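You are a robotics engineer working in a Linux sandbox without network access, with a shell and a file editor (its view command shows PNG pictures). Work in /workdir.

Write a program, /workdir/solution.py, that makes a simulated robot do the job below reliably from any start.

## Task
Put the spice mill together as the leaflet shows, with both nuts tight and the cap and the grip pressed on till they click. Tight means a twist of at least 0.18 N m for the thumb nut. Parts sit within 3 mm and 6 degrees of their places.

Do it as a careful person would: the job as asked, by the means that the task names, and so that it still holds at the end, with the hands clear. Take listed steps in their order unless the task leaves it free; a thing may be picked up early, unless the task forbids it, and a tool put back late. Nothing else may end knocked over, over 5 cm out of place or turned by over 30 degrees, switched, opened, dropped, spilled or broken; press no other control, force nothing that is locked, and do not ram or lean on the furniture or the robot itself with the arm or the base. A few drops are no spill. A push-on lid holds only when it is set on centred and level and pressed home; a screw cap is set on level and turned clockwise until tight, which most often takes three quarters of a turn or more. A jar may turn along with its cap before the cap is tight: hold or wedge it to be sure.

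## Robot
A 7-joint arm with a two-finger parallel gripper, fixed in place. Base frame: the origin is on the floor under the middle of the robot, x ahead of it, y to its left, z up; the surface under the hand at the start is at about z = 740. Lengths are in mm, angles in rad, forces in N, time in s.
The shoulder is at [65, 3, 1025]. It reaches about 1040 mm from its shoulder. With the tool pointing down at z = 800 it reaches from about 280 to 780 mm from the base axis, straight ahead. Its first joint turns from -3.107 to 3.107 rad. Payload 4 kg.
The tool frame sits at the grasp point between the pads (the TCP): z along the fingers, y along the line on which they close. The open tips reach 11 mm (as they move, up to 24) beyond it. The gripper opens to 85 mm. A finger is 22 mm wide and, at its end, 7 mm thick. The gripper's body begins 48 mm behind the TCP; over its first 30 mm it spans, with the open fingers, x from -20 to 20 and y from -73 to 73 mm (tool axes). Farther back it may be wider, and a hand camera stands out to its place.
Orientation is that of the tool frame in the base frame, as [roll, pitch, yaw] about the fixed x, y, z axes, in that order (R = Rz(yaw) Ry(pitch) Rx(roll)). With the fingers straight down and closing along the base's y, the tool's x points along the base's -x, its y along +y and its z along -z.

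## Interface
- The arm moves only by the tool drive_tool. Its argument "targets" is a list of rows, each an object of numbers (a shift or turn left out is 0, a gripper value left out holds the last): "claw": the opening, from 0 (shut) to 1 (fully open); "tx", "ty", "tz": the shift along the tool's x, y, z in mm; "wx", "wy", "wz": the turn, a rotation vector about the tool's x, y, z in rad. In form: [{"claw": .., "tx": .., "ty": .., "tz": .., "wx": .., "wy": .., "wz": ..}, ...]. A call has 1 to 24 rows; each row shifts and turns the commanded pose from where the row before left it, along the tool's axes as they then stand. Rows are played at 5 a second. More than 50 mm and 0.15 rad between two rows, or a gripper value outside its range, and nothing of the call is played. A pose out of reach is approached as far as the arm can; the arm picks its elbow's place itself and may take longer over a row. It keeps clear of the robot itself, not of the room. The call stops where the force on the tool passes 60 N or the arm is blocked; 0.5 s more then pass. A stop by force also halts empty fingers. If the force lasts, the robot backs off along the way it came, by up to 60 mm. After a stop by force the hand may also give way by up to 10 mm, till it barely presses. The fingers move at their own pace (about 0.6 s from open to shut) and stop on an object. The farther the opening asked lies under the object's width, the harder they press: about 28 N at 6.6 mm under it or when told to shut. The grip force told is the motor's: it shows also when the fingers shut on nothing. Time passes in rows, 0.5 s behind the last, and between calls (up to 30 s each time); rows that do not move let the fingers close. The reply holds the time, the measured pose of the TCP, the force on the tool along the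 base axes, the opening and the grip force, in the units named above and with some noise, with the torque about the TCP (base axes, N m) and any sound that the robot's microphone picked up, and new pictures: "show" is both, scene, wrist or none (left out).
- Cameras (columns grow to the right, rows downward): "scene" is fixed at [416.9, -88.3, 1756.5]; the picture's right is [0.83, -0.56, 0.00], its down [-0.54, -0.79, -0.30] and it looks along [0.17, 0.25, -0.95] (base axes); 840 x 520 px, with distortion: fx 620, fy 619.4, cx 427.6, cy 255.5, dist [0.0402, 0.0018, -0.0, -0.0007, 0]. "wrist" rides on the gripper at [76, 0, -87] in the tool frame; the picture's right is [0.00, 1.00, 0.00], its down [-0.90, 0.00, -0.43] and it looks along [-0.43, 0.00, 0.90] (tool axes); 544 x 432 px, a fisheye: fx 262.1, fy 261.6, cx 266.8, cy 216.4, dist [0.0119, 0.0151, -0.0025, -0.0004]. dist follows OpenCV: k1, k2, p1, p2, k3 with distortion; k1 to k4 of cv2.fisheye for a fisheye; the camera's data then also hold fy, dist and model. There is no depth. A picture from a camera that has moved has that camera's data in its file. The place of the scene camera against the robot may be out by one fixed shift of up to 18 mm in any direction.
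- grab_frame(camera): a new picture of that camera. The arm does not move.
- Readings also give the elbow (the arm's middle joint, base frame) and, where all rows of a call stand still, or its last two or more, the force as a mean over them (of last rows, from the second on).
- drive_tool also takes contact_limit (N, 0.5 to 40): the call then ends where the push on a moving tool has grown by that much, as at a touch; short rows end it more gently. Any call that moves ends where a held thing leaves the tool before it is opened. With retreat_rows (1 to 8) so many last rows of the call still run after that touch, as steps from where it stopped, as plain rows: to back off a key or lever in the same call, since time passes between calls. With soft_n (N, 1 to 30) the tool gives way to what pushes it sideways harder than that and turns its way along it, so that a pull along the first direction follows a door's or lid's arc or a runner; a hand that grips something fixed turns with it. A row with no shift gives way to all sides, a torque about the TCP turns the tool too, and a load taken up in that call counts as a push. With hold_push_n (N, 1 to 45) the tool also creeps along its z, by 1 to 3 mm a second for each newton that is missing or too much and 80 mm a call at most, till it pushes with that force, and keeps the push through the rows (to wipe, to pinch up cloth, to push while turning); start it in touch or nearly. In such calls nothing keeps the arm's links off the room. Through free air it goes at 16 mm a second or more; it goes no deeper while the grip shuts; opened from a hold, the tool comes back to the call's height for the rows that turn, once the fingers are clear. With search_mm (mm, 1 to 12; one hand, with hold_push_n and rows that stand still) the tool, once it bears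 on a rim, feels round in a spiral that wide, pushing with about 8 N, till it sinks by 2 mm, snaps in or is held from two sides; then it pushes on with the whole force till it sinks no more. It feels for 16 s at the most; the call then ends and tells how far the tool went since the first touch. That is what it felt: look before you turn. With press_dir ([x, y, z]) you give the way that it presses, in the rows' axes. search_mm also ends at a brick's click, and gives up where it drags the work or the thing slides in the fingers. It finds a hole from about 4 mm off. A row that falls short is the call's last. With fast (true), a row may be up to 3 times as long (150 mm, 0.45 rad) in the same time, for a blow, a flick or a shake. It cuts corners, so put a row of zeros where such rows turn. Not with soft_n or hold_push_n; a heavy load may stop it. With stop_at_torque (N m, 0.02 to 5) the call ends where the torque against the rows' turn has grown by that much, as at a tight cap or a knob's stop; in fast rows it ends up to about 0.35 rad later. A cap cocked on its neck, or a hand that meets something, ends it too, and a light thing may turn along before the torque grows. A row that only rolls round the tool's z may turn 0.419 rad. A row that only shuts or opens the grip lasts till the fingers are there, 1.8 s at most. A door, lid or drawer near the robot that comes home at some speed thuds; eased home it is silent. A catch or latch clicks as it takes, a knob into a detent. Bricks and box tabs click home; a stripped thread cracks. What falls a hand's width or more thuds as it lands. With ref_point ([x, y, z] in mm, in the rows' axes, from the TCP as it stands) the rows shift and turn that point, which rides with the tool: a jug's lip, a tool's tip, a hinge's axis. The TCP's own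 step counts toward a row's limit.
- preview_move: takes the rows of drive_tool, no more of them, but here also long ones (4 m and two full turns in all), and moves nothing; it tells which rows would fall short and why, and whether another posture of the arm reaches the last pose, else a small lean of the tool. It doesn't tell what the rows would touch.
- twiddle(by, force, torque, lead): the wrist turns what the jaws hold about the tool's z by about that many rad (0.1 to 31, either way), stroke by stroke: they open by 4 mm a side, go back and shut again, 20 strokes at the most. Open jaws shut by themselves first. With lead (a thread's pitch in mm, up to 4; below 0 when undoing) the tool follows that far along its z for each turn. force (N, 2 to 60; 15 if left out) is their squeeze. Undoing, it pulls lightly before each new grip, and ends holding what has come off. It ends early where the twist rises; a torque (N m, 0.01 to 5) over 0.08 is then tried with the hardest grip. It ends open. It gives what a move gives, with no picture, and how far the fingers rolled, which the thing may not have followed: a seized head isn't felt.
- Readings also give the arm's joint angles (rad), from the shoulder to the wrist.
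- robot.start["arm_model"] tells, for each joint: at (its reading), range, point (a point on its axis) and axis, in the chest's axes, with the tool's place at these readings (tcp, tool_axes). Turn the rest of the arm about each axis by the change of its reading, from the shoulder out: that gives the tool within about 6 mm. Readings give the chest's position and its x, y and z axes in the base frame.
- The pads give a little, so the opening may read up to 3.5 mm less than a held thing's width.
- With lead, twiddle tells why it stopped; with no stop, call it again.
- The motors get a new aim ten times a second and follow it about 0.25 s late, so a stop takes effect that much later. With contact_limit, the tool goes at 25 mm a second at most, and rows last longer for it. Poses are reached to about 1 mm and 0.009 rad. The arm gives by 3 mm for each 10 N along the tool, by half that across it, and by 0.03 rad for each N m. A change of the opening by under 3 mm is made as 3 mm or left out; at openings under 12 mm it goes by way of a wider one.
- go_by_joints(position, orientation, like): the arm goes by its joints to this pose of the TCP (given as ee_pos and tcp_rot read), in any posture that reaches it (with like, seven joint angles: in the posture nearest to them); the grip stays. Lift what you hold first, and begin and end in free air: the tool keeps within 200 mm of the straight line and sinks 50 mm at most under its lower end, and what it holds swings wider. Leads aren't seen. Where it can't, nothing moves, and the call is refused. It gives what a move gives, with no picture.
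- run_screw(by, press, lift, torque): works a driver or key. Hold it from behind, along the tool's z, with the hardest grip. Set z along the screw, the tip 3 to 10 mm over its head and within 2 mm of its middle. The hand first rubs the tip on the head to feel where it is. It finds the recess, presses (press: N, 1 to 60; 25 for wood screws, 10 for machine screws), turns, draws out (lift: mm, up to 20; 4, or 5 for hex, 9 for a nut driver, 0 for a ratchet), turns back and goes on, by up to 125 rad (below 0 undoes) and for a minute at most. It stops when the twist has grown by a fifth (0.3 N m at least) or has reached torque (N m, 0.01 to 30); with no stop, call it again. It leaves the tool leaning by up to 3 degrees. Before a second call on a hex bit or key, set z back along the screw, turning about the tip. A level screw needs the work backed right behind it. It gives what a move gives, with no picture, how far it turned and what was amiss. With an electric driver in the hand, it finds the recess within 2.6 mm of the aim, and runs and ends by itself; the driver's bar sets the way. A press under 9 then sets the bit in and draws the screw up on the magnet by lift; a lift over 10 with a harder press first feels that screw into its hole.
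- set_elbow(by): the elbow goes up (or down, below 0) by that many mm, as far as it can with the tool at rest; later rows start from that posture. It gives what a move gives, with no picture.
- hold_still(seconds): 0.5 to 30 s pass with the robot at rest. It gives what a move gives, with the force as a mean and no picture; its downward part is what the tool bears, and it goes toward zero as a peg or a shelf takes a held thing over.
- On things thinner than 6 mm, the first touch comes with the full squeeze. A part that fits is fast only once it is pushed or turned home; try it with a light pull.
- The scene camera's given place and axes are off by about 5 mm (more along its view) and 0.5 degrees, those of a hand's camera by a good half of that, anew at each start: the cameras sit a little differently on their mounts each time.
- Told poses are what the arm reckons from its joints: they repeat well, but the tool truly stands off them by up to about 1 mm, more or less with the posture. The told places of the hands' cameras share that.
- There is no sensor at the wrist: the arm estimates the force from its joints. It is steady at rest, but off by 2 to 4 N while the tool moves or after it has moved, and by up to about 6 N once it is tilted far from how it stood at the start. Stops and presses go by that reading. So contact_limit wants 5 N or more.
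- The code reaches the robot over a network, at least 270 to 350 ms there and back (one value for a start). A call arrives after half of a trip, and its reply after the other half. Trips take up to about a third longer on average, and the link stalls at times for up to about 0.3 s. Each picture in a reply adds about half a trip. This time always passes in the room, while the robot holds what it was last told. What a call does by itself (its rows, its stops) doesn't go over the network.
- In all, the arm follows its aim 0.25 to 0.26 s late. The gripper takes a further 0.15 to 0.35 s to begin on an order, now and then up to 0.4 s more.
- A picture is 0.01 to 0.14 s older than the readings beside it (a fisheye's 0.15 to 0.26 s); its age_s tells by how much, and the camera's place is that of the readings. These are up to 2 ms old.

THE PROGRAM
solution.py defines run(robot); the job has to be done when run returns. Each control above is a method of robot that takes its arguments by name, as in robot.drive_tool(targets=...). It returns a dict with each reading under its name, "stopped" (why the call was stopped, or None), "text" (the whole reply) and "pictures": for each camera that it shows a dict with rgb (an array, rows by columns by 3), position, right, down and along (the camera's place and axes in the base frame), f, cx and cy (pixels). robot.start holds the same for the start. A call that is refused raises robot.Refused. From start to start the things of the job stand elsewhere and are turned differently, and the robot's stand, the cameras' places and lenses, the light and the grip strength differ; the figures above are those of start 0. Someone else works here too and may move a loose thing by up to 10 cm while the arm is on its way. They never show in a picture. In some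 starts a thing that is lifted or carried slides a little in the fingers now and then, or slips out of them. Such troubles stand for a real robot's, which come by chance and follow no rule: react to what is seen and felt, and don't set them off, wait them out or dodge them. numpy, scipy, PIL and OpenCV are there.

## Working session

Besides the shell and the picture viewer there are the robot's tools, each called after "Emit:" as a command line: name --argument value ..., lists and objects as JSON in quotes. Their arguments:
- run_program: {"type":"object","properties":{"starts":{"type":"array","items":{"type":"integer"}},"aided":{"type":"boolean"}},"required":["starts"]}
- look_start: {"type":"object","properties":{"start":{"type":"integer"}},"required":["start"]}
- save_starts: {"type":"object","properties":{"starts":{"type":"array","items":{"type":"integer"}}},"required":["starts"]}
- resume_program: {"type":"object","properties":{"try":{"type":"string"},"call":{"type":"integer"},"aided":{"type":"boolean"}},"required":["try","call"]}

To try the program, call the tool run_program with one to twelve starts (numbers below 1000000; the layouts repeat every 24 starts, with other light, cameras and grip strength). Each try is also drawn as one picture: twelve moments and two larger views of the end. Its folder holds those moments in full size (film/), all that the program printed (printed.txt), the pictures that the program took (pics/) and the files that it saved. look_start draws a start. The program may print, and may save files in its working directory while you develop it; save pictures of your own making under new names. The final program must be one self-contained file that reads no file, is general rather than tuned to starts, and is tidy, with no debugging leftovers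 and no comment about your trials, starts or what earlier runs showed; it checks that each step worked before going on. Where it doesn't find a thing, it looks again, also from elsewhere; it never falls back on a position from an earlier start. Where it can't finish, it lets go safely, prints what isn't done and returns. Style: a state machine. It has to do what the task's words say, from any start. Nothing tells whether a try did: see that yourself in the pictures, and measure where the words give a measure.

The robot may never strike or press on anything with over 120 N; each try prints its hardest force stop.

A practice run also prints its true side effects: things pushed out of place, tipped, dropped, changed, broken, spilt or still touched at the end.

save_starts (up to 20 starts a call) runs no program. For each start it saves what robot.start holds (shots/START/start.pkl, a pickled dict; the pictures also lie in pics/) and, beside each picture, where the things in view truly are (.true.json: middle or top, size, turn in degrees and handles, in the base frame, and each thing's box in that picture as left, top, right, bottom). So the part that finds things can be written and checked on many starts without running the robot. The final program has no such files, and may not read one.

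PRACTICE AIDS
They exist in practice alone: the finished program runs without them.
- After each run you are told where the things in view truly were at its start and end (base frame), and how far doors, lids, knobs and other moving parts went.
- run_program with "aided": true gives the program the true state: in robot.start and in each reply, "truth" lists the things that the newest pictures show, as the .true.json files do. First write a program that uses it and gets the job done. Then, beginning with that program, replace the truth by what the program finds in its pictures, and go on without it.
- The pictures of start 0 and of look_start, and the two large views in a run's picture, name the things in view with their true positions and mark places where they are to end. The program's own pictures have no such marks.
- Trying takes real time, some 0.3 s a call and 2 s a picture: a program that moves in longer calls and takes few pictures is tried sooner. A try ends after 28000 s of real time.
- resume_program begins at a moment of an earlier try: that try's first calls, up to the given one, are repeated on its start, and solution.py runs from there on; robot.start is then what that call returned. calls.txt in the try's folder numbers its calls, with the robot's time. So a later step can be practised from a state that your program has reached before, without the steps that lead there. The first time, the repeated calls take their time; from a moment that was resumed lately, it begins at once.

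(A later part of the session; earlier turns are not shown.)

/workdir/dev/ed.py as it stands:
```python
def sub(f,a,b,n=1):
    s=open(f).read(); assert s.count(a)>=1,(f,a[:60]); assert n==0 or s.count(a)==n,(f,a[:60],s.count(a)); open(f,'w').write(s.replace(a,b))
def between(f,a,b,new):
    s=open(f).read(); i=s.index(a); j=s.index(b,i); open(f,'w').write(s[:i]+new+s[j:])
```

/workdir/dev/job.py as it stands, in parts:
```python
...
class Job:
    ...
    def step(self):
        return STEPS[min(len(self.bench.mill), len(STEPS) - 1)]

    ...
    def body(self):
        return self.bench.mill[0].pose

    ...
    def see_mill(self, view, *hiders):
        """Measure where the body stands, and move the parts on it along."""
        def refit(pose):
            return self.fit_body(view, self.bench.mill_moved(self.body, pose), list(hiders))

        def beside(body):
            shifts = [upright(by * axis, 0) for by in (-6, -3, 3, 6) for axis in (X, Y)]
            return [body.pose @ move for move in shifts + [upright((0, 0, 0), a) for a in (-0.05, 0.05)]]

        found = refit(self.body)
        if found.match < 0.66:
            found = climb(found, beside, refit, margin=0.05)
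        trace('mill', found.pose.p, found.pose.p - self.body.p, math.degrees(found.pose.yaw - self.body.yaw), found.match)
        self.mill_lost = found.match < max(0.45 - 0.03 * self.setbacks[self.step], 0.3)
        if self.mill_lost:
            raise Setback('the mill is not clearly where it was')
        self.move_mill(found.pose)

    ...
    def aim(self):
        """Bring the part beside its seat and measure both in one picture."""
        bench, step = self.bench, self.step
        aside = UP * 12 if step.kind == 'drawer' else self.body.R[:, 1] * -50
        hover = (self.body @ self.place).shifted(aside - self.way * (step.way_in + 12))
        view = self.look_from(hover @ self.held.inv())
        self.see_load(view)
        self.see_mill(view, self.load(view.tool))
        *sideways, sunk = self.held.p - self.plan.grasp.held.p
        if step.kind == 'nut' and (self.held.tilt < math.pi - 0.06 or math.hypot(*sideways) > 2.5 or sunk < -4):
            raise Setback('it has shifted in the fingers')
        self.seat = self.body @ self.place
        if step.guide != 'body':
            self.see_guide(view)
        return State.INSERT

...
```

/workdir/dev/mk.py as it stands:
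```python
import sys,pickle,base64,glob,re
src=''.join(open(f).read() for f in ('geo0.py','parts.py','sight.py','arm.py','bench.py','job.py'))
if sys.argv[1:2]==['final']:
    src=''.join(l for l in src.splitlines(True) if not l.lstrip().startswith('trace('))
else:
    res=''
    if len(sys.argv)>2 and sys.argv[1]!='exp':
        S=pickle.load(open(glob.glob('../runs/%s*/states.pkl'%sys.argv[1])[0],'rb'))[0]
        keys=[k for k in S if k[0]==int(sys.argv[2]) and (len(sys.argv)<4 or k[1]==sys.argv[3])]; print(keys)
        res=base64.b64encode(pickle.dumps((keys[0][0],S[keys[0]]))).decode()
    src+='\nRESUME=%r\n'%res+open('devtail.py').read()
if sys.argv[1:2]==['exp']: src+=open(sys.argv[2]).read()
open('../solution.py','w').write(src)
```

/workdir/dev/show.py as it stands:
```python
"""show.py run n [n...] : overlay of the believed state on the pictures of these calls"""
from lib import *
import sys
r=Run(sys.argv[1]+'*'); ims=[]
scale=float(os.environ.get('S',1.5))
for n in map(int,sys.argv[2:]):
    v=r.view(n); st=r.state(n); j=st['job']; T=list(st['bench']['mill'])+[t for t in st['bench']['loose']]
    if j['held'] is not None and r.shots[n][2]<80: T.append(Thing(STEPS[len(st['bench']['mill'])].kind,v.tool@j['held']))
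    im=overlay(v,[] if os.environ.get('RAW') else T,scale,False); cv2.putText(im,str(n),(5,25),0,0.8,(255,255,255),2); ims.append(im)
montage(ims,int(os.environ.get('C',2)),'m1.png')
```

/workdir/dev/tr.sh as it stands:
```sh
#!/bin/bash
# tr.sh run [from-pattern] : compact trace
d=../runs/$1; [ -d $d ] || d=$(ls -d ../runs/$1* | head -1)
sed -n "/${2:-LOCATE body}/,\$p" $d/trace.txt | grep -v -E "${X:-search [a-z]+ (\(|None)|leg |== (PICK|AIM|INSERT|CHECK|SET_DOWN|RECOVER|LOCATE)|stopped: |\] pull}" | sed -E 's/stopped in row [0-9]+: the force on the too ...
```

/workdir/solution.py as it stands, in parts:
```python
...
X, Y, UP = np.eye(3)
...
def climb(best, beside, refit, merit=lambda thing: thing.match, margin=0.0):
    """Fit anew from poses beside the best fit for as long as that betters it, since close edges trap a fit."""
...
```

```bash
cd /workdir/dev; cp parts_d.txt parts.py; cat > e4.py <<'E'
from ed import *
sub('job.py',"""        if found.match < 0.66:
            found = climb(found, beside, refit, margin=0.05)
""","""        if found.match < 0.62:
            found = climb(found, beside, refit, margin=0.1)
""")
sub('job.py',"""        aside = UP * 12 if step.kind == 'drawer' else self.body.R[:, 1] * -50
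""","""        aside = self.body.R @ {'drawer': (0, 0, 12), 'arm': (0, -66, 0)}.get(step.kind, (0, -50, 0))
""")
E
python e4.py; python mk.py; python -m py_compile ../solution.py && echo ok; grep -n "^\[11[0-9]\]\|^\[12[0-4]\]" ../runs/031_start253/trace.txt | grep -v "leg" | cut -c1-200; grep -h "twiddle fingers" ../runs/031*/trace.txt | sed -E 's/ +/ /g' | cut -c1-150
```

```text
ok
145:[113] in 2.23 [-67.83   0.41 103.91] (0.40, -0.10, 1.60) stopped in row 4: the force on the tool changed by as much as was asked; the commanded pose now lies on the row's line, as far along as the
146:[113] == THREAD first thumb nut t=381 cpu=94 mb=517
147:[115] lag [ 0.   0.1 -6. ] [-0. -0. -0.] (3.00, -2.20, -3.30) 532.04
148:[115] pull (3.09, -2.25, -3.34) 0.00
149:[116] pull (3.69, -2.05, -5.30) 0.00
150:[117] pull (2.57, -1.76, -9.45) -0.10
151:[118] == SCREW first thumb nut t=390 cpu=94 mb=517
152:[119] twiddle fingers rolled: 15.01 | strokes: 6 [-64.47  -1.71 102.42]
153:[120] twiddle fingers rolled: 15.708 | strokes: 6 [-64.8   -2.33 101.05]
154:[121] stopped: twiddle the twist at the wrist rose to the torque asked for
155:[121] twiddle fingers rolled: 6.301 | strokes: 5 | stopped: the twist at the wrist rose to the torque asked for [-68.69  -2.19 101.  ]
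156:[124] == CHECK first thumb nut t=580 cpu=94 mb=517
157:[124] mill [553.29  86.23 739.19] [-1.35 -0.25 -0.02] 0.59 0.85
158:[124] check [-67.99   1.12  98.95] 0.23 29.41 0.53 (0.32, 0.53, 0.50, 0.44)
159:[124] SETBACK it is not home 
160:[124] == RECOVER first thumb nut t=580 cpu=94 mb=517
[114] twiddle fingers rolled: 15.184 | strokes: 6 [-66.65 0.57 101.67]
[115] twiddle fingers rolled: 12.566 | strokes: 5 [-67.07 -0.59 99.96]
[116] twiddle fingers rolled: 8.988 | strokes: 6 | stopped: the twist at the wrist rose to the torque asked for [-68.32 0.76 99.18]
[139] twiddle fingers rolled: 15.184 | strokes: 6 [ 69.81 -2.79 100.86]
[140] twiddle fingers rolled: 12.566 | strokes: 5 [70.21 -2.36 99.67]
[141] twiddle fingers rolled: 8.762 | strokes: 5 | stopped: the twist at the wrist rose to the torque asked for [70.44 -1.88 99.28]
[119] twiddle fingers rolled: 15.01 | strokes: 6 [-64.47 -1.71 102.42]
[120] twiddle fingers rolled: 15.708 | strokes: 6 [-64.8 -2.33 101.05]
[121] twiddle fingers rolled: 6.301 | strokes: 5 | stopped: the twist at the wrist rose to the torque asked for [-68.69 -2.19 101. ]
[150] twiddle fingers rolled: 15.184 | strokes: 6 [ 72.09 -1.63 102.95]
[151] twiddle fingers rolled: 15.708 | strokes: 6 [ 71.74 -2.31 101.58]
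[152] twiddle fingers rolled: 6.301 | strokes: 5 | stopped: the twist at the wrist rose to the torque asked for [ 69.22 0.15 101.93]
[119] twiddle fingers rolled: 15.184 | strokes: 6 [-68.74 2.01 98.93]
[120] twiddle fingers rolled: 15.708 | strokes: 6 [-68.62 1.97 96.07]
[121] twiddle fingers rolled: 5.637 | strokes: 6 | stopped: the twist at the wrist rose to the torque asked for [-69.32 2.94 95.96]
[140] twiddle fingers rolled: 15.184 | strokes: 6 [ 67.38 0.75 100.27]
[141] twiddle fingers rolled: 15.708 | strokes: 6 [67.3 1.1 97.37]
[142] twiddle fingers rolled: 6.301 | strokes: 5 | stopped: the twist at the wrist rose to the torque asked for [66.91 -1.43 96.77]
[114] twiddle fingers rolled: 15.01 | strokes: 6 [-67.33 1.23 101.68]
[115] twiddle fingers rolled: 15.708 | strokes: 6 [-67.56 0.55 99.88]
[116] twiddle fingers rolled: 6.51 | strokes: 5 | stopped: the twist at the wrist rose to the torque asked for [-68.29 0.1 99.29]
[136] twiddle fingers rolled: 15.184 | strokes: 6 [ 69.79 0.95 100.75]
[137] twiddle fingers rolled: 15.708 | strokes: 6 [69.51 1.13 98.56]
[138] twiddle fingers rolled: 6.301 | strokes: 5 | stopped: the twist at the wrist rose to the torque asked for [67.69 -1.22 98.44]
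[123] twiddle fingers rolled: 15.01 | strokes: 6 [-69.92 1.24 96.4 ]
[124] twiddle fingers rolled: 15.708 | strokes: 6 [-70.28 0.11 93.89]
[125] twiddle fingers rolled: 6.51 | strokes: 5 | stopped: the twist at the wrist rose to the torque asked for [-67.98 0.49 94.11]
[147] twiddle fingers rolled: 15.184 | strokes: 6 [64.99 -0.19 98.7 ]
[148] twiddle fingers rolled: 13.666 | strokes: 7 [68.04 -0.77 97.06]
[149] twiddle fingers rolled: 6.65 | strokes: 6 | stopped: the twist at the wrist rose to the torque asked for [68.05 -0.55 97.05]
[117] twiddle fingers rolled: 15.01 | strokes: 6 [-69.32 0.86 99.64]
[118] twiddle fingers rolled: 12.566 | strokes: 5 [-68.83 2.01 98.13]
[119] twiddle fingers rolled: 8.849 | strokes: 5 | stopped: the twist at the wrist rose to the torque asked for [-69.14 1.19 97.83]
[143] twiddle fingers rolled: 15.184 | strokes: 6 [67.82 1.16 99.35]
[144] twiddle fingers rolled: 15.708 | strokes: 6 [68. 0.89 97.25]
[145] twiddle fingers rolled: 5.847 | strokes: 5 | stopped: the twist at the wrist rose to the torque asked for [67.88 0.42 96.95]
[126] twiddle fingers rolled: 15.01 | strokes: 6 [-68.44 1.09 101.04]
[127] twiddle fingers rolled: 12.566 | strokes: 5 [-68.75 0.06 100.53]
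[128] twiddle fingers rolled: 9.442 | strokes: 6 | stopped: the twist at the wrist rose to the torque asked for [-67.46 0.16 99.14]
[151] twiddle fingers rolled: 15.01 | strokes: 6 [ 67.79 1.23 100.04]
[152] twiddle fingers rolled: 15.708 | strokes: 6 [67.8 1.16 97.94]
[153] twiddle fingers rolled: 5.847 | strokes: 4 | stopped: the twist at the wrist rose to the torque asked for [67.87 0.57 95.84]
[117] twiddle fingers rolled: 15.184 | strokes: 6 [-66.07 -1.93 99.98]
[118] twiddle fingers rolled: 15.708 | strokes: 6 [-66.31 -2.15 97.19]
[119] twiddle fingers rolled: 6.51 | strokes: 5 | stopped: the twist at the wrist rose to the torque asked for [-66.81 -0.16 96.07]
[142] twiddle fingers rolled: 15.184 | strokes: 6 [ 70.23 -0.84 100.32]
[143] twiddle fingers rolled: 15.708 | strokes: 6 [70.29 -0.8 96.82]
[144] twiddle fingers rolled: 5.864 | strokes: 4 | stopped: the twist at the wrist rose to the torque asked for [69.7 0.28 95.44]
```

Emit:
run_program --starts '[260,261,262,263,264,265,266,267]'

```text
start 260: the program ran to its end; ended at 1033 s after 251 calls; force stops 0; side effects: none; picture: runs/032_start260/film.png
truly, at the start (base frame, mm): spice mill body middle [635.0, 14.0, 792.0], turned -5.0 degrees; spice catcher middle [647.0, 345.0, 762.0], turned -83.0 degrees; mill deck middle [748.0, 317.0, 756.0], turned -83.0 degrees; grinding ring middle [575.0, 236.0, 755.0], turned -83.0 degrees; grinding spindle middle [660.0, 236.0, 805.0], turned -83.0 degrees; brass hopper middle [754.0, -241.0, 767.0], turned -88.0 degrees; hopper cover middle [662.0, -184.0, 750.0], turned -88.0 degrees; red collar middle [664.0, -264.0, 750.0], turned -88.0 degrees; crank arm middle [571.0, -206.0, 756.0], turned -88.0 degrees; thumb nut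 middle [558.0, 375.0, 752.0], turned -83.0 degrees; thumb nut middle [565.0, 313.0, 752.0], turned -83.0 degrees; spindle cap middle [666.0, -324.0, 753.0], turned -88.0 degrees; crank grip middle [482.0, -269.0, 753.0], turned 179.0 degrees; teal mill tray middle [657.0, 306.0, 749.0], turned -83.0 degrees
truly, at the end (base frame, mm): spice mill body middle [559.0, 30.0, 792.0], turned -86.0 degrees; spice catcher middle [546.0, 29.0, 771.0], turned -86.0 degrees; mill deck middle [559.0, 30.0, 821.0], turned -86.0 degrees; grinding ring middle [560.0, 29.0, 822.0], turned -112.0 degrees; brass hopper middle [559.0, 30.0, 854.0], turned -86.0 degrees; hopper cover middle [560.0, 29.0, 881.0], turned -41.0 degrees; red collar middle [560.0, 30.0, 891.0], turned -63.0 degrees; crank arm middle [564.0, -8.0, 905.0], turned -84.0 degrees; thumb nut middle [554.0, 98.0, 843.0], turned 176.0 degrees; thumb nut middle [563.0, -38.0, 843.0], turned -142.0 degrees; spindle cap middle [561.0, 29.0, 915.0], turned -21.0 degrees; crank grip middle [568.0, -46.0, 920.0], turned 60.0 degrees; blue mill tray middle [662.0, -245.0, 746.0], turned -88.0 degrees; teal mill tray middle [657.0, 306.0, 749.0], turned -83.0 degrees
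crank grip: the arm has come to a limit
The mill is put together.

start 261: the program ran to its end; ended at 1214 s after 297 calls; force stops 0; side effects: none; picture: runs/032_start261/film.png
truly, at the start (base frame, mm): spice mill body middle [472.0, 440.0, 792.0], turned -111.0 degrees; spice catcher middle [304.0, 699.0, 762.0], turned -48.0 degrees; mill deck middle [402.0, 734.0, 756.0], turned -48.0 degrees; grinding ring middle [307.0, 568.0, 755.0], turned -48.0 degrees; grinding spindle middle [377.0, 617.0, 805.0], turned -48.0 degrees; brass hopper middle [760.0, 364.0, 767.0], turned -45.0 degrees; hopper cover middle [654.0, 343.0, 750.0], turned -45.0 degrees; red collar middle [711.0, 286.0, 750.0], turned -45.0 degrees; crank arm middle [650.0, 222.0, 756.0], turned 4.0 degrees; thumb nut middle [213.0, 672.0, 752.0], turned -48.0 degrees; thumb nut middle [255.0, 626.0, 752.0], turned -48.0 degrees; spindle cap middle [754.0, 244.0, 753.0], turned -45.0 degrees; crank grip middle [658.0, 94.0, 753.0], turned -133.0 degrees
truly, at the end (base frame, mm): spice mill body middle [400.0, 370.0, 792.0], turned -43.0 degrees; spice catcher middle [391.0, 361.0, 771.0], turned -43.0 degrees; mill deck middle [400.0, 371.0, 821.0], turned -42.0 degrees; grinding ring middle [400.0, 371.0, 822.0], turned -69.0 degrees; brass hopper middle [401.0, 370.0, 854.0], turned -43.0 degrees; hopper cover middle [401.0, 370.0, 881.0], turned 1.0 degrees; red collar middle [401.0, 371.0, 891.0], turned -20.0 degrees; crank arm middle [429.0, 345.0, 905.0], turned -42.0 degrees; thumb nut middle [450.0, 324.0, 843.0], turned -140.0 degrees; thumb nut middle [350.0, 416.0, 843.0], turned -146.0 degrees; spindle cap middle [401.0, 370.0, 915.0],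 turned -3.0 degrees; crank grip middle [458.0, 319.0, 919.0], turned -33.0 degrees; blue mill tray middle [695.0, 299.0, 746.0], turned -45.0 degrees; teal mill tray middle [334.0, 673.0, 749.0], turned -48.0 degrees
spice catcher: it does not go in
hopper: stopped in row 8: the held thing left the tool; the commanded pose is now the measured one
The mill is put together.

start 262: the program ran to its end; ended at 1050 s after 249 calls; force stops 0; side effects: none; picture: runs/032_start262/film.png
truly, at the start (base frame, mm): spice mill body middle [687.0, 0.0, 792.0], turned 173.0 degrees; spice catcher middle [664.0, 317.0, 762.0], turned -96.0 degrees; mill deck middle [755.0, 267.0, 756.0], turned -96.0 degrees; grinding ring middle [568.0, 226.0, 755.0], turned -96.0 degrees; grinding spindle middle [652.0, 208.0, 805.0], turned -96.0 degrees; brass hopper middle [754.0, -213.0, 767.0], turned -89.0 degrees; hopper cover middle [663.0, -155.0, 750.0], turned -89.0 degrees; red collar middle [665.0, -235.0, 750.0], turned -89.0 degrees; crank arm middle [538.0, -405.0, 751.0], turned -168.0 degrees; thumb nut middle [583.0, 366.0, 752.0], turned -96.0 degrees; thumb nut middle [576.0, 304.0, 752.0], turned -96.0 degrees; spindle cap middle [666.0, -295.0, 753.0], turned -89.0 degrees; crank grip middle [565.0, -231.0, 759.0], turned 26.0 degrees; blue mill tray middle [662.0, -215.0, 746.0], turned -89.0 degrees
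truly, at the end (base frame, mm): spice mill body middle [563.0, 31.0, 792.0], turned -86.0 degrees; spice catcher middle [551.0, 31.0, 771.0], turned -86.0 degrees; mill deck middle [564.0, 31.0, 821.0], turned -86.0 degrees; grinding ring middle [564.0, 31.0, 822.0], turned -111.0 degrees; brass hopper middle [564.0, 31.0, 854.0], turned -86.0 degrees; hopper cover middle [564.0, 31.0, 881.0], turned -41.0 degrees; red collar middle [564.0, 31.0, 891.0], turned -63.0 degrees; crank arm middle [567.0, -6.0, 906.0], turned -85.0 degrees; thumb nut middle [568.0, -37.0, 843.0], turned 167.0 degrees; thumb nut middle [559.0, 99.0, 843.0], turned 171.0 degrees; spindle cap middle [564.0, 31.0, 915.0], turned -25.0 degrees; crank grip middle [570.0, -45.0, 920.0], turned -90.0 degrees; blue mill tray middle [662.0, -215.0, 746.0], turned -89.0 degrees; teal mill tray middle [664.0, 277.0, 749.0], turned -96.0 degrees
The mill is put together.

start 263: the program ran to its end; ended at 1074 s after 256 calls; force stops 0; side effects: none; picture: runs/032_start263/film.png
truly, at the start (base frame, mm): spice mill body middle [587.0, -25.0, 792.0], turned -175.0 degrees; spice catcher middle [665.0, 278.0, 762.0], turned -96.0 degrees; mill deck middle [756.0, 228.0, 756.0], turned -96.0 degrees; grinding ring middle [569.0, 188.0, 755.0], turned -96.0 degrees; grinding spindle middle [652.0, 169.0, 805.0], turned -96.0 degrees; brass hopper middle [747.0, -246.0, 767.0], turned -94.0 degrees; hopper cover middle [661.0, -180.0, 750.0], turned -94.0 degrees; red collar middle [656.0, -260.0, 750.0], turned -94.0 degrees; crank arm middle [557.0, -267.0, 756.0], turned -63.0 degrees; thumb nut middle [584.0, 327.0, 752.0], turned -96.0 degrees; thumb nut middle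 [577.0, 266.0, 752.0], turned -96.0 degrees; spindle cap middle [652.0, -320.0, 753.0], turned -94.0 degrees; crank grip middle [549.0, -435.0, 753.0], turned -139.0 degrees; blue mill tray middle [655.0, -240.0, 746.0], turned -94.0 degrees; tea towel middle [442.0, -599.0, 764.0], its own corners [[556.0, -615.0, 741.0], [463.0, -570.0, 741.0], [324.0, -645.0, 741.0], [390.0, -558.0, 741.0]], 19% lying open
truly, at the end (base frame, mm): spice mill body middle [561.0, 0.0, 792.0], turned -90.0 degrees; spice catcher middle [549.0, 0.0, 771.0], turned -90.0 degrees; mill deck middle [561.0, 0.0, 821.0], turned -89.0 degrees; grinding ring middle [560.0, 0.0, 822.0], turned -121.0 degrees; brass hopper middle [560.0, 0.0, 854.0], turned -90.0 degrees; hopper cover middle [561.0, 0.0, 881.0], turned -45.0 degrees; red collar middle [561.0, 0.0, 891.0], turned -66.0 degrees; crank arm middle [561.0, -37.0, 905.0], turned -89.0 degrees; thumb nut middle [561.0, -68.0, 843.0], turned 153.0 degrees; thumb nut middle [561.0, 68.0, 843.0], turned -146.0 degrees; spindle cap middle [560.0, 0.0, 915.0], turned -32.0 degrees; crank grip middle [562.0, -76.0, 920.0], turned -70.0 degrees; blue mill tray middle [655.0, -240.0, 746.0], turned -94.0 degrees; teal mill tray middle [665.0, 238.0, 749.0], turned -96.0 degrees
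The mill is put together.

start 264: the program ran to its end; ended at 1034 s after 246 calls; force stops 0; side effects: none; picture: runs/032_start264/film.png
truly, at the start (base frame, mm): spice mill body middle [618.0, 80.0, 792.0], turned -61.0 degrees; spice catcher middle [668.0, 382.0, 762.0], turned -93.0 degrees; mill deck middle [762.0, 337.0, 756.0], turned -93.0 degrees; grinding ring middle [578.0, 286.0, 755.0], turned -93.0 degrees; grinding spindle middle [662.0, 272.0, 805.0], turned -93.0 degrees; brass hopper middle [754.0, -172.0, 767.0], turned -92.0 degrees; hopper cover middle [665.0, -109.0, 750.0], turned -92.0 degrees; red collar middle [663.0, -189.0, 750.0], turned -92.0 degrees; crank arm middle [571.0, -194.0, 756.0], turned -62.0 degrees; thumb nut middle [585.0, 426.0, 752.0], turned -93.0 degrees; thumb nut middle [582.0, 364.0, 752.0], turned -93.0 degrees; spindle cap middle [661.0, -249.0, 753.0], turned -92.0 degrees; crank grip middle [491.0, -104.0, 753.0], turned 49.0 degrees; blue mill tray middle [662.0, -169.0, 746.0], turned -92.0 degrees
truly, at the end (base frame, mm): spice mill body middle [552.0, 89.0, 792.0], turned -80.0 degrees; spice catcher middle [540.0, 86.0, 771.0], turned -80.0 degrees; mill deck middle [552.0, 89.0, 821.0], turned -80.0 degrees; brass hopper middle [551.0, 88.0, 854.0], turned -80.0 degrees; hopper cover middle [551.0, 88.0, 881.0], turned -35.0 degrees; red collar middle [551.0, 87.0, 891.0], turned -61.0 degrees; crank arm middle [559.0, 50.0, 905.0], turned -79.0 degrees; thumb nut middle [564.0, 22.0, 843.0], turned 176.0 degrees; thumb nut middle [540.0, 156.0, 843.0], turned -179.0 degrees; spindle cap middle [551.0, 87.0, 915.0], turned -20.0 degrees; crank grip middle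 [566.0, 12.0, 919.0], turned -11.0 degrees; blue mill tray middle [662.0, -169.0, 746.0], turned -92.0 degrees; teal mill tray middle [671.0, 342.0, 749.0], turned -93.0 degrees
The mill is put together.

start 265: the program ran to its end; ended at 1448 s after 334 calls; force stops 0; side effects: none; picture: runs/032_start265/film.png
truly, at the start (base frame, mm): spice mill body middle [455.0, 483.0, 792.0], turned 177.0 degrees; spice catcher middle [256.0, 728.0, 762.0], turned -42.0 degrees; mill deck middle [350.0, 773.0, 756.0], turned -42.0 degrees; grinding ring middle [274.0, 598.0, 755.0], turned -42.0 degrees; grinding spindle middle [338.0, 654.0, 805.0], turned -42.0 degrees; brass hopper middle [740.0, 380.0, 767.0], turned -43.0 degrees; hopper cover middle [635.0, 354.0, 750.0], turned -43.0 degrees; red collar middle [694.0, 300.0, 750.0], turned -43.0 degrees; crank arm middle [583.0, 286.0, 756.0], turned 101.0 degrees; thumb nut middle [169.0, 691.0, 752.0], turned -42.0 degrees; thumb nut middle [216.0, 650.0, 752.0], turned -42.0 degrees; spindle cap middle [738.0, 259.0, 753.0], turned -43.0 degrees; crank grip middle [700.0, 222.0, 759.0], turned -8.0 degrees
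truly, at the end (base frame, mm): spice mill body middle [369.0, 395.0, 792.0], turned -38.0 degrees; spice catcher middle [361.0, 385.0, 771.0], turned -38.0 degrees; mill deck middle [370.0, 394.0, 821.0], turned -38.0 degrees; grinding ring middle [370.0, 394.0, 822.0], turned -59.0 degrees; brass hopper middle [370.0, 395.0, 854.0], turned -38.0 degrees; hopper cover middle [370.0, 396.0, 881.0], turned 5.0 degrees; red collar middle [370.0, 395.0, 891.0], turned -14.0 degrees; crank arm middle [401.0, 372.0, 905.0], turned -38.0 degrees; thumb nut middle [315.0, 437.0, 843.0], turned -3.0 degrees; thumb nut middle [423.0, 353.0, 843.0], turned -95.0 degrees; spindle cap middle [371.0, 395.0, 915.0], turned 13.0 degrees; crank grip middle [431.0, 349.0, 919.0], turned -22.0 degrees; teal mill tray middle [326.0, 622.0, 756.0], turned -71.0 degrees; blue mill tray middle [678.0, 312.0, 746.0], turned -43.0 degrees
spindle: it is not home
spindle: it is not where it seemed to be
spindle: stopped in row 7: the held thing left the tool; the commanded pose is now the measured one
first thumb nut: it is not clearly where it was
second thumb nut: it is not clearly where it was
The mill is put together.

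start 266: the program ran to its end; ended at 767 s after 156 calls; force stops 0; side effects: none; picture: runs/032_start266/film.png
truly, at the start (base frame, mm): spice mill body middle [663.0, 36.0, 792.0], turned -91.0 degrees; spice catcher middle [655.0, 319.0, 762.0], turned -93.0 degrees; mill deck middle [750.0, 275.0, 756.0], turned -93.0 degrees; grinding ring middle [565.0, 223.0, 755.0], turned -93.0 degrees; grinding spindle middle [650.0, 209.0, 805.0], turned -93.0 degrees; brass hopper middle [744.0, -220.0, 767.0], turned -90.0 degrees; hopper cover middle [654.0, -160.0, 750.0], turned -90.0 degrees; red collar middle [654.0, -240.0, 750.0], turned -90.0 degrees; crank arm middle [493.0, -295.0, 751.0], turned -96.0 degrees; thumb nut middle [571.0, 363.0, 752.0], turned -93.0 degrees; thumb nut middle [569.0, 301.0, 752.0], turned -93.0 degrees; spindle cap middle [654.0, -300.0, 753.0], turned -90.0 degrees; crank grip middle [575.0, -192.0, 759.0], turned 73.0 degrees; blue mill tray middle [652.0, -220.0, 746.0], turned -90.0 degrees; tea towel middle [442.0, -549.0, 764.0], its own corners [[556.0, -565.0, 741.0], [462.0, -520.0, 741.0], [323.0, -595.0, 741.0], [390.0, -508.0, 741.0]], 19% lying open
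truly, at the end (base frame, mm): spice mill body middle [555.0, 32.0, 792.0], turned -86.0 degrees; spice catcher middle [542.0, 31.0, 771.0], turned -87.0 degrees; mill deck middle [819.0, 328.0, 756.0], turned -93.0 degrees; grinding ring middle [634.0, 277.0, 755.0], turned -93.0 degrees; grinding spindle middle [712.0, 265.0, 805.0], turned -82.0 degrees; brass hopper middle [744.0, -220.0, 767.0], turned -90.0 degrees; hopper cover middle [654.0, -160.0, 750.0], turned -90.0 degrees; red collar middle [654.0, -240.0, 750.0], turned -90.0 degrees; crank arm middle [493.0, -295.0, 751.0], turned -96.0 degrees; thumb nut middle [642.0, 417.0, 752.0], turned -93.0 degrees; thumb nut middle [638.0, 355.0, 752.0], turned -93.0 degrees; spindle cap middle [654.0, -300.0, 753.0], turned -90.0 degrees; crank grip middle [575.0, -192.0, 759.0], turned 73.0 degrees; teal mill tray middle [727.0, 331.0, 749.0], turned -93.0 degrees; spice mill leaflet middle [944.0, 19.0, 873.0], turned -93.0 degrees
deck: it is not clearly where it was
deck: it is nowhere in sight
deck: it is not where it seemed to be
deck: it is nowhere in sight
deck: it is nowhere in sight
deck: there is no way to take it
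deck: there is no way to take it
deck: there is no way to take it
deck: there is no way to take it
deck: there is no way to take it
deck: there is no way to take it
deck: there is no way to take it
deck: there is no way to take it
Not done: deck, grinding ring, spindle, hopper, first thumb nut, second thumb nut, hopper cover, red collar, crank arm, spindle cap, crank grip

start 267: the program ran to its end; ended at 1140 s after 270 calls; force stops 0; side effects: none; picture: runs/032_start267/film.png
truly, at the start (base frame, mm): spice mill body middle [594.0, 14.0, 792.0], turned -13.0 degrees; spice catcher middle [660.0, 342.0, 762.0], turned -88.0 degrees; mill deck middle [758.0, 305.0, 756.0], turned -88.0 degrees; grinding ring middle [578.0, 240.0, 755.0], turned -88.0 degrees; grinding spindle middle [663.0, 232.0, 805.0], turned -88.0 degrees; brass hopper middle [748.0, -217.0, 767.0], turned -90.0 degrees; hopper cover middle [659.0, -156.0, 750.0], turned -90.0 degrees; red collar middle [658.0, -236.0, 750.0], turned -90.0 degrees; crank arm middle [567.0, -174.0, 756.0], turned -90.0 degrees; thumb nut middle [574.0, 380.0, 752.0], turned -88.0 degrees; thumb nut middle [575.0, 318.0, 752.0], turned -88.0 degrees; spindle cap middle [658.0, -296.0, 753.0], turned -90.0 degrees; crank grip middle [493.0, -216.0, 753.0], turned 60.0 degrees; blue mill tray middle [656.0, -216.0, 746.0], turned -90.0 degrees
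truly, at the end (base frame, mm): spice mill body middle [559.0, 45.0, 792.0], turned -85.0 degrees; spice catcher middle [547.0, 44.0, 771.0], turned -85.0 degrees; mill deck middle [559.0, 46.0, 821.0], turned -85.0 degrees; grinding ring middle [559.0, 46.0, 822.0], turned -116.0 degrees; brass hopper middle [559.0, 46.0, 854.0], turned -85.0 degrees; hopper cover middle [560.0, 46.0, 881.0], turned -54.0 degrees; red collar middle [559.0, 46.0, 891.0], turned -59.0 degrees; crank arm middle [563.0, 9.0, 906.0], turned -86.0 degrees; thumb nut middle [553.0, 113.0, 843.0], turned -166.0 degrees; thumb nut middle [565.0, -22.0, 843.0], turned -141.0 degrees; spindle cap middle [560.0, 46.0, 915.0], turned -33.0 degrees; crank grip middle [566.0, -30.0, 920.0], turned -4.0 degrees; blue mill tray middle [656.0, -216.0, 746.0], turned -90.0 degrees; teal mill tray middle [666.0, 302.0, 749.0], turned -88.0 degrees
spindle: it does not go in
second thumb nut: stopped in row 8: the held thing left the tool; the commanded pose is now the measured one
The mill is put together.
```

View /workdir/runs/032_start266/film.png

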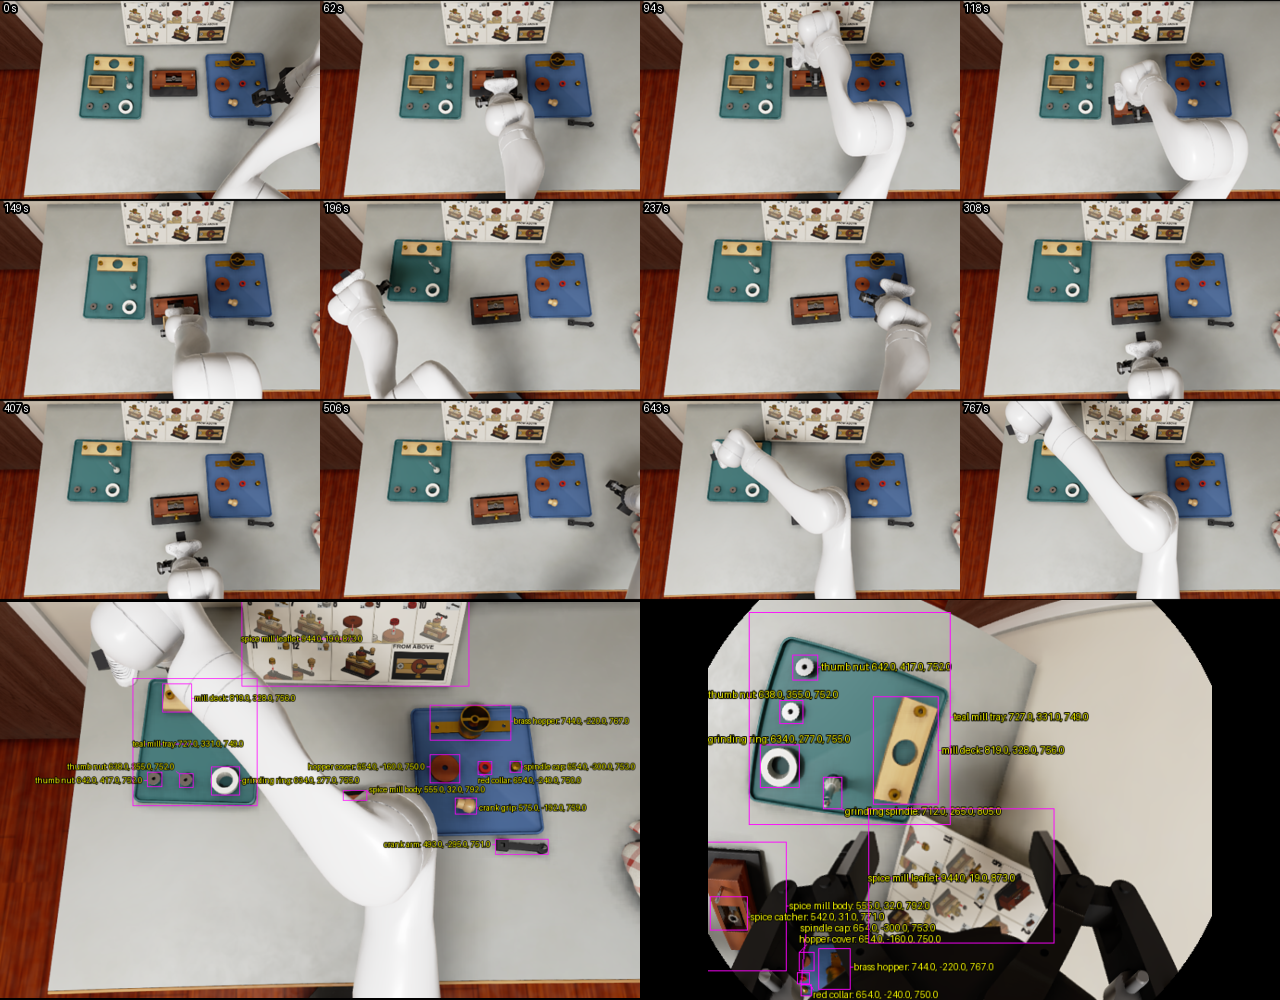

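View /workdir/runs/032_start265/film.png

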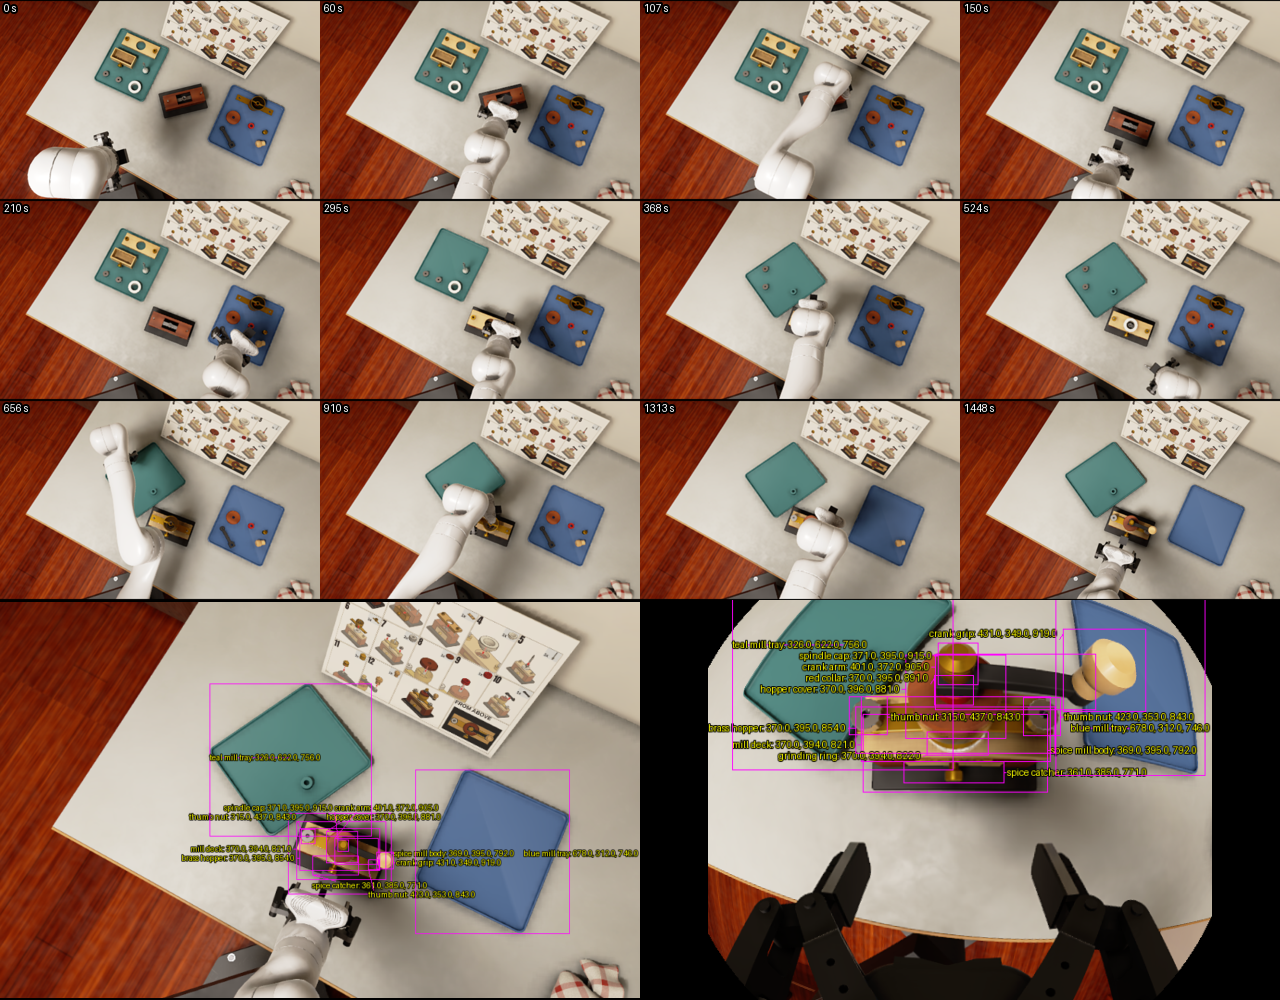

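```bash
cd /workdir/dev; W=150 ./tr.sh 032_start265 "LOCATE spindle" | head -64
```

```text
[76] close [337.64 654. 804.56] [-1.95 -1.05 -0.04] -42.01 0.00 0.63
[76] grasp [337.16 653.05 824.75] ([0.07 -0.04 0. ], -0.07) 27.80 False ([0.07 -0.03 0. ], 0.27)
[80] closed [-0.47 -0. 0.01] 9.90 29.80 (-0.20, -1.60, 1.30)
[82] load [0.08 1.53 -0.02] [-0.01 -0.05 -0. ] 0.23
[82] mill [369.53 395.65 739.77] [0.36 -0.11 -0.1 ] -0.03 0.70
[87] in -3.20 [-0.4 1.27 52.8 ] (0.00, 0.60, 3.50) None
[89] mill [369.31 395.61 739.74] [-0.22 -0.04 -0.03] 0.05 0.77
[89] check [0.09 -1.02 55.98] 1.28 -0.05 0.11 (0.11, 0.11, 0.10, 0.12, 0.12, 0.13)
[89] SETBACK it is not home 
[91] == EXAMINE spindle t=376
[94] examined 3 [332.82 381.18 825.3 ] [-36.72 -14.46 -30.47] -132.03 82.63 0.28
[94] novel 1.00 0.10
[94] SETBACK it is not where it seemed to be 
[96] == SURVEY spindle t=399
[97] == EXAMINE spindle t=404
[100] examined 3 [582.79 473.07 749.52] [-3.28 -0.74 1.01] -136.61 94.91 0.58
[100] novel 1.00 0.99
[100] grasp [579.59 478.12 765.8 ] ([0. 0. 0.], 1.39) 27.80 True ([0. 0. 0.], 1.99)
[104] closed [-0.71 -0. 0.1 ] 9.90 30.00 (-0.10, 0.40, 0.90)
[106] load [-0.4 0.59 -0.05] [-0. -0.01 0. ] 0.57
[108] down 0.78 (-0.50, -0.30, 1.90)
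[110] == EXAMINE spindle t=459
[114] examined 3 [474.44 193.22 752.34] [4.67 7.54 2.68] -126.64 91.36 0.43
[114] novel 1.00 1.00
[114] grasp [461.48 202.76 767.15] ([-0.41 -0.56 0. ], -1.10) 27.80 False ([-0.69 -0.57 0. ], 1.32)
[118] closed [-0.39 0. -0.65] 9.70 29.70 (0.70, 0.20, 1.00)
[120] SETBACK stopped in row 7: the held thing left the tool; the commanded pose is now the measured one 
[123] == SURVEY spindle t=501
[124] == EXAMINE spindle t=508
[127] examined 3 [423.33 189.1 749.64] [0.13 0.02 1.11] -149.60 95.13 0.55
[127] novel 1.00 1.00
[127] grasp [413.27 203.95 767.24] ([-0.7 -0.51 0. ], -1.21) 18.80 False ([-0.13 -0.8 0. ], 2.04)
[131] closed [-0.04 0. 0.52] 9.70 29.90 (1.20, -0.30, 1.60)
[134] load [0.1 0.86 -0.06] [-0. 0. 0.] 0.46
[134] mill [369.81 395.69 739.7 ] [0.5 0.08 -0.04] -0.16 0.63
[140] in 0.87 [-0.01 0.5 56.96] (0.50, -1.80, 1.80) None
[142] mill [369.61 395.29 739.64] [-0.2 -0.4 -0.07] -0.07 0.62
[142] check [-0.48 0.04 56.38] 0.69 180.07 0.49 (0.49, 0.44, 0.34, 0.42, 0.44, 0.27)
[144] close [739.98 379.67 766.95] [-0.74 -0.54 0.25] -42.72 0.01 0.61
[144] grasp [738.81 378.94 788.24] ([0.12 -0.19 0. ], 0.05) 75.90 False ([0.13 -0.18 0. ], -0.26)
[148] closed [0.45 0. 0.57] 56.10 29.60 (-0.70, 0.50, 0.30)
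[151] load [0.03 -0.8 -0.08] [0. 0. 0.] 0.54
[151] mill [369.28 395.48 739.58] [-0.34 0.19 -0.06] 0.25 0.74
[151] guide [0.37 0.47 168.37] 180.04 0.30
[157] in 0.84 [0.52 1.05 92.87] (-0.90, -0.50, -0.30) None
[159] mill [369.17 395.79 739.54] [-0.1 0.3 -0.04] 0.00 0.72
[159] check [0.66 0.54 92.75] 0.48 -0.03 0.63 (0.63, 0.63, 0.56, 0.31, 0.18, 0.18)
[160] close [200.37 644.11 751.86] [-15.36 -6.54 0. ] 15.59 0.00 0.05
[160] SETBACK it is not clearly where it was 
[162] == SURVEY first thumb nut t=628
[163] == EXAMINE first thumb nut t=631
[166] examined 3 [256.44 687.44 754.48] [-0.27 -1.37 2.62] 98.00 4.06 0.64
[166] novel 1.00 1.00
[166] grasp [256.59 686.37 775.19] ([0.08 0.01 0. ], 0.42) 43.30 True ([0.15 -0.04 0. ], -0.12)
[173] closed [-0.09 -0. 0.01] 24.00 29.90 (0.80, -0.60, -0.30)
[175] load [-0.12 -0.69 0.07] [0. -0. -0.] 0.60
[177] down 0.37 (0.70, -0.90, 0.90)
[179] == EXAMINE first thumb nut t=680
[182] examined 3 [143.8 575.68 747.25] [0.14 0.77 -0.37] -65.59 0.00 0.59
[182] novel 1.00 1.00
[182] grasp [143.8 575.68 766.45] ([0. 0. 0.], 0.05) 43.30 False ([0. 0. 0.], -0.13)
[186] closed [0.59 0. 0.65] 24.40 29.40 (-0.60, 0.60, 2.50)
[188] load [-0.44 -0.38 -1.58] [-0. 0. -0.] 0.77
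[188] mill [369.48 395.74 739.51] [0.3 -0.04 -0.02] -0.22 0.79
```

```bash
cd /workdir/dev; grep -n "^\[7[6-9]\]\|^\[8[0-4]\]" ../runs/032_start265/trace.txt | cut -c1-170; sed -n 78,86p ../runs/032_start265/calls.txt | cut -c1-250; ls ../runs/032_start265/ ../runs/032_start265/film; S=1.2 C=2 RAW=1 python show.py 032_start265 76 82 89 97
```

```text
97:[76] close [337.64 654.   804.56] [-1.95 -1.05 -0.04] -42.01 0.00 0.63
98:[76] == PICK spindle t=341 cpu=153 mb=647
99:[76] grasp [337.16 653.05 824.75] ([ 0.07 -0.04  0.  ], -0.07) 27.80 False ([ 0.07 -0.03  0.  ], 0.27)
100:[78] leg 8 [ 0.43 -0.88  0.27] (0.20, -0.90, 0.90)
101:[79] leg 0 [ 0.34  0.35 -0.05] (-0.20, -1.30, 1.20)
102:[80] closed [-0.47 -0.    0.01] 9.90 29.80 (-0.20, -1.60, 1.30)
103:[81] == AIM spindle t=352 cpu=153 mb=647
104:[82] load [ 0.08  1.53 -0.02] [-0.01 -0.05 -0.  ] 0.23
105:[82] mill [369.53 395.65 739.77] [ 0.36 -0.11 -0.1 ] -0.03 0.70
106:[82] == INSERT spindle t=357 cpu=154 mb=647
107:[84] leg 43 [-0.62 -0.28 -0.31] (0.70, 0.90, 0.40)
78 347.0 s drive_tool
79 348.6 s drive_tool
80 350.1 s drive_tool
81 351.9 s drive_tool
82 356.8 s drive_tool
83 360.8 s drive_tool
84 362.0 s drive_tool
85 363.2 s drive_tool
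86 365.2 s drive_tool
../runs/032_start265/:
calls.log
calls.txt
film
film.png
pics
printed.txt
solution.py
states.pkl
trace.txt

../runs/032_start265/film:
00_0s.png
01_60s.png
02_107s.png
03_150s.png
04_210s.png
05_295s.png
06_368s.png
07_524s.png
08_656s.png
09_910s.png
10_1313s.png
11_1448s.png
```

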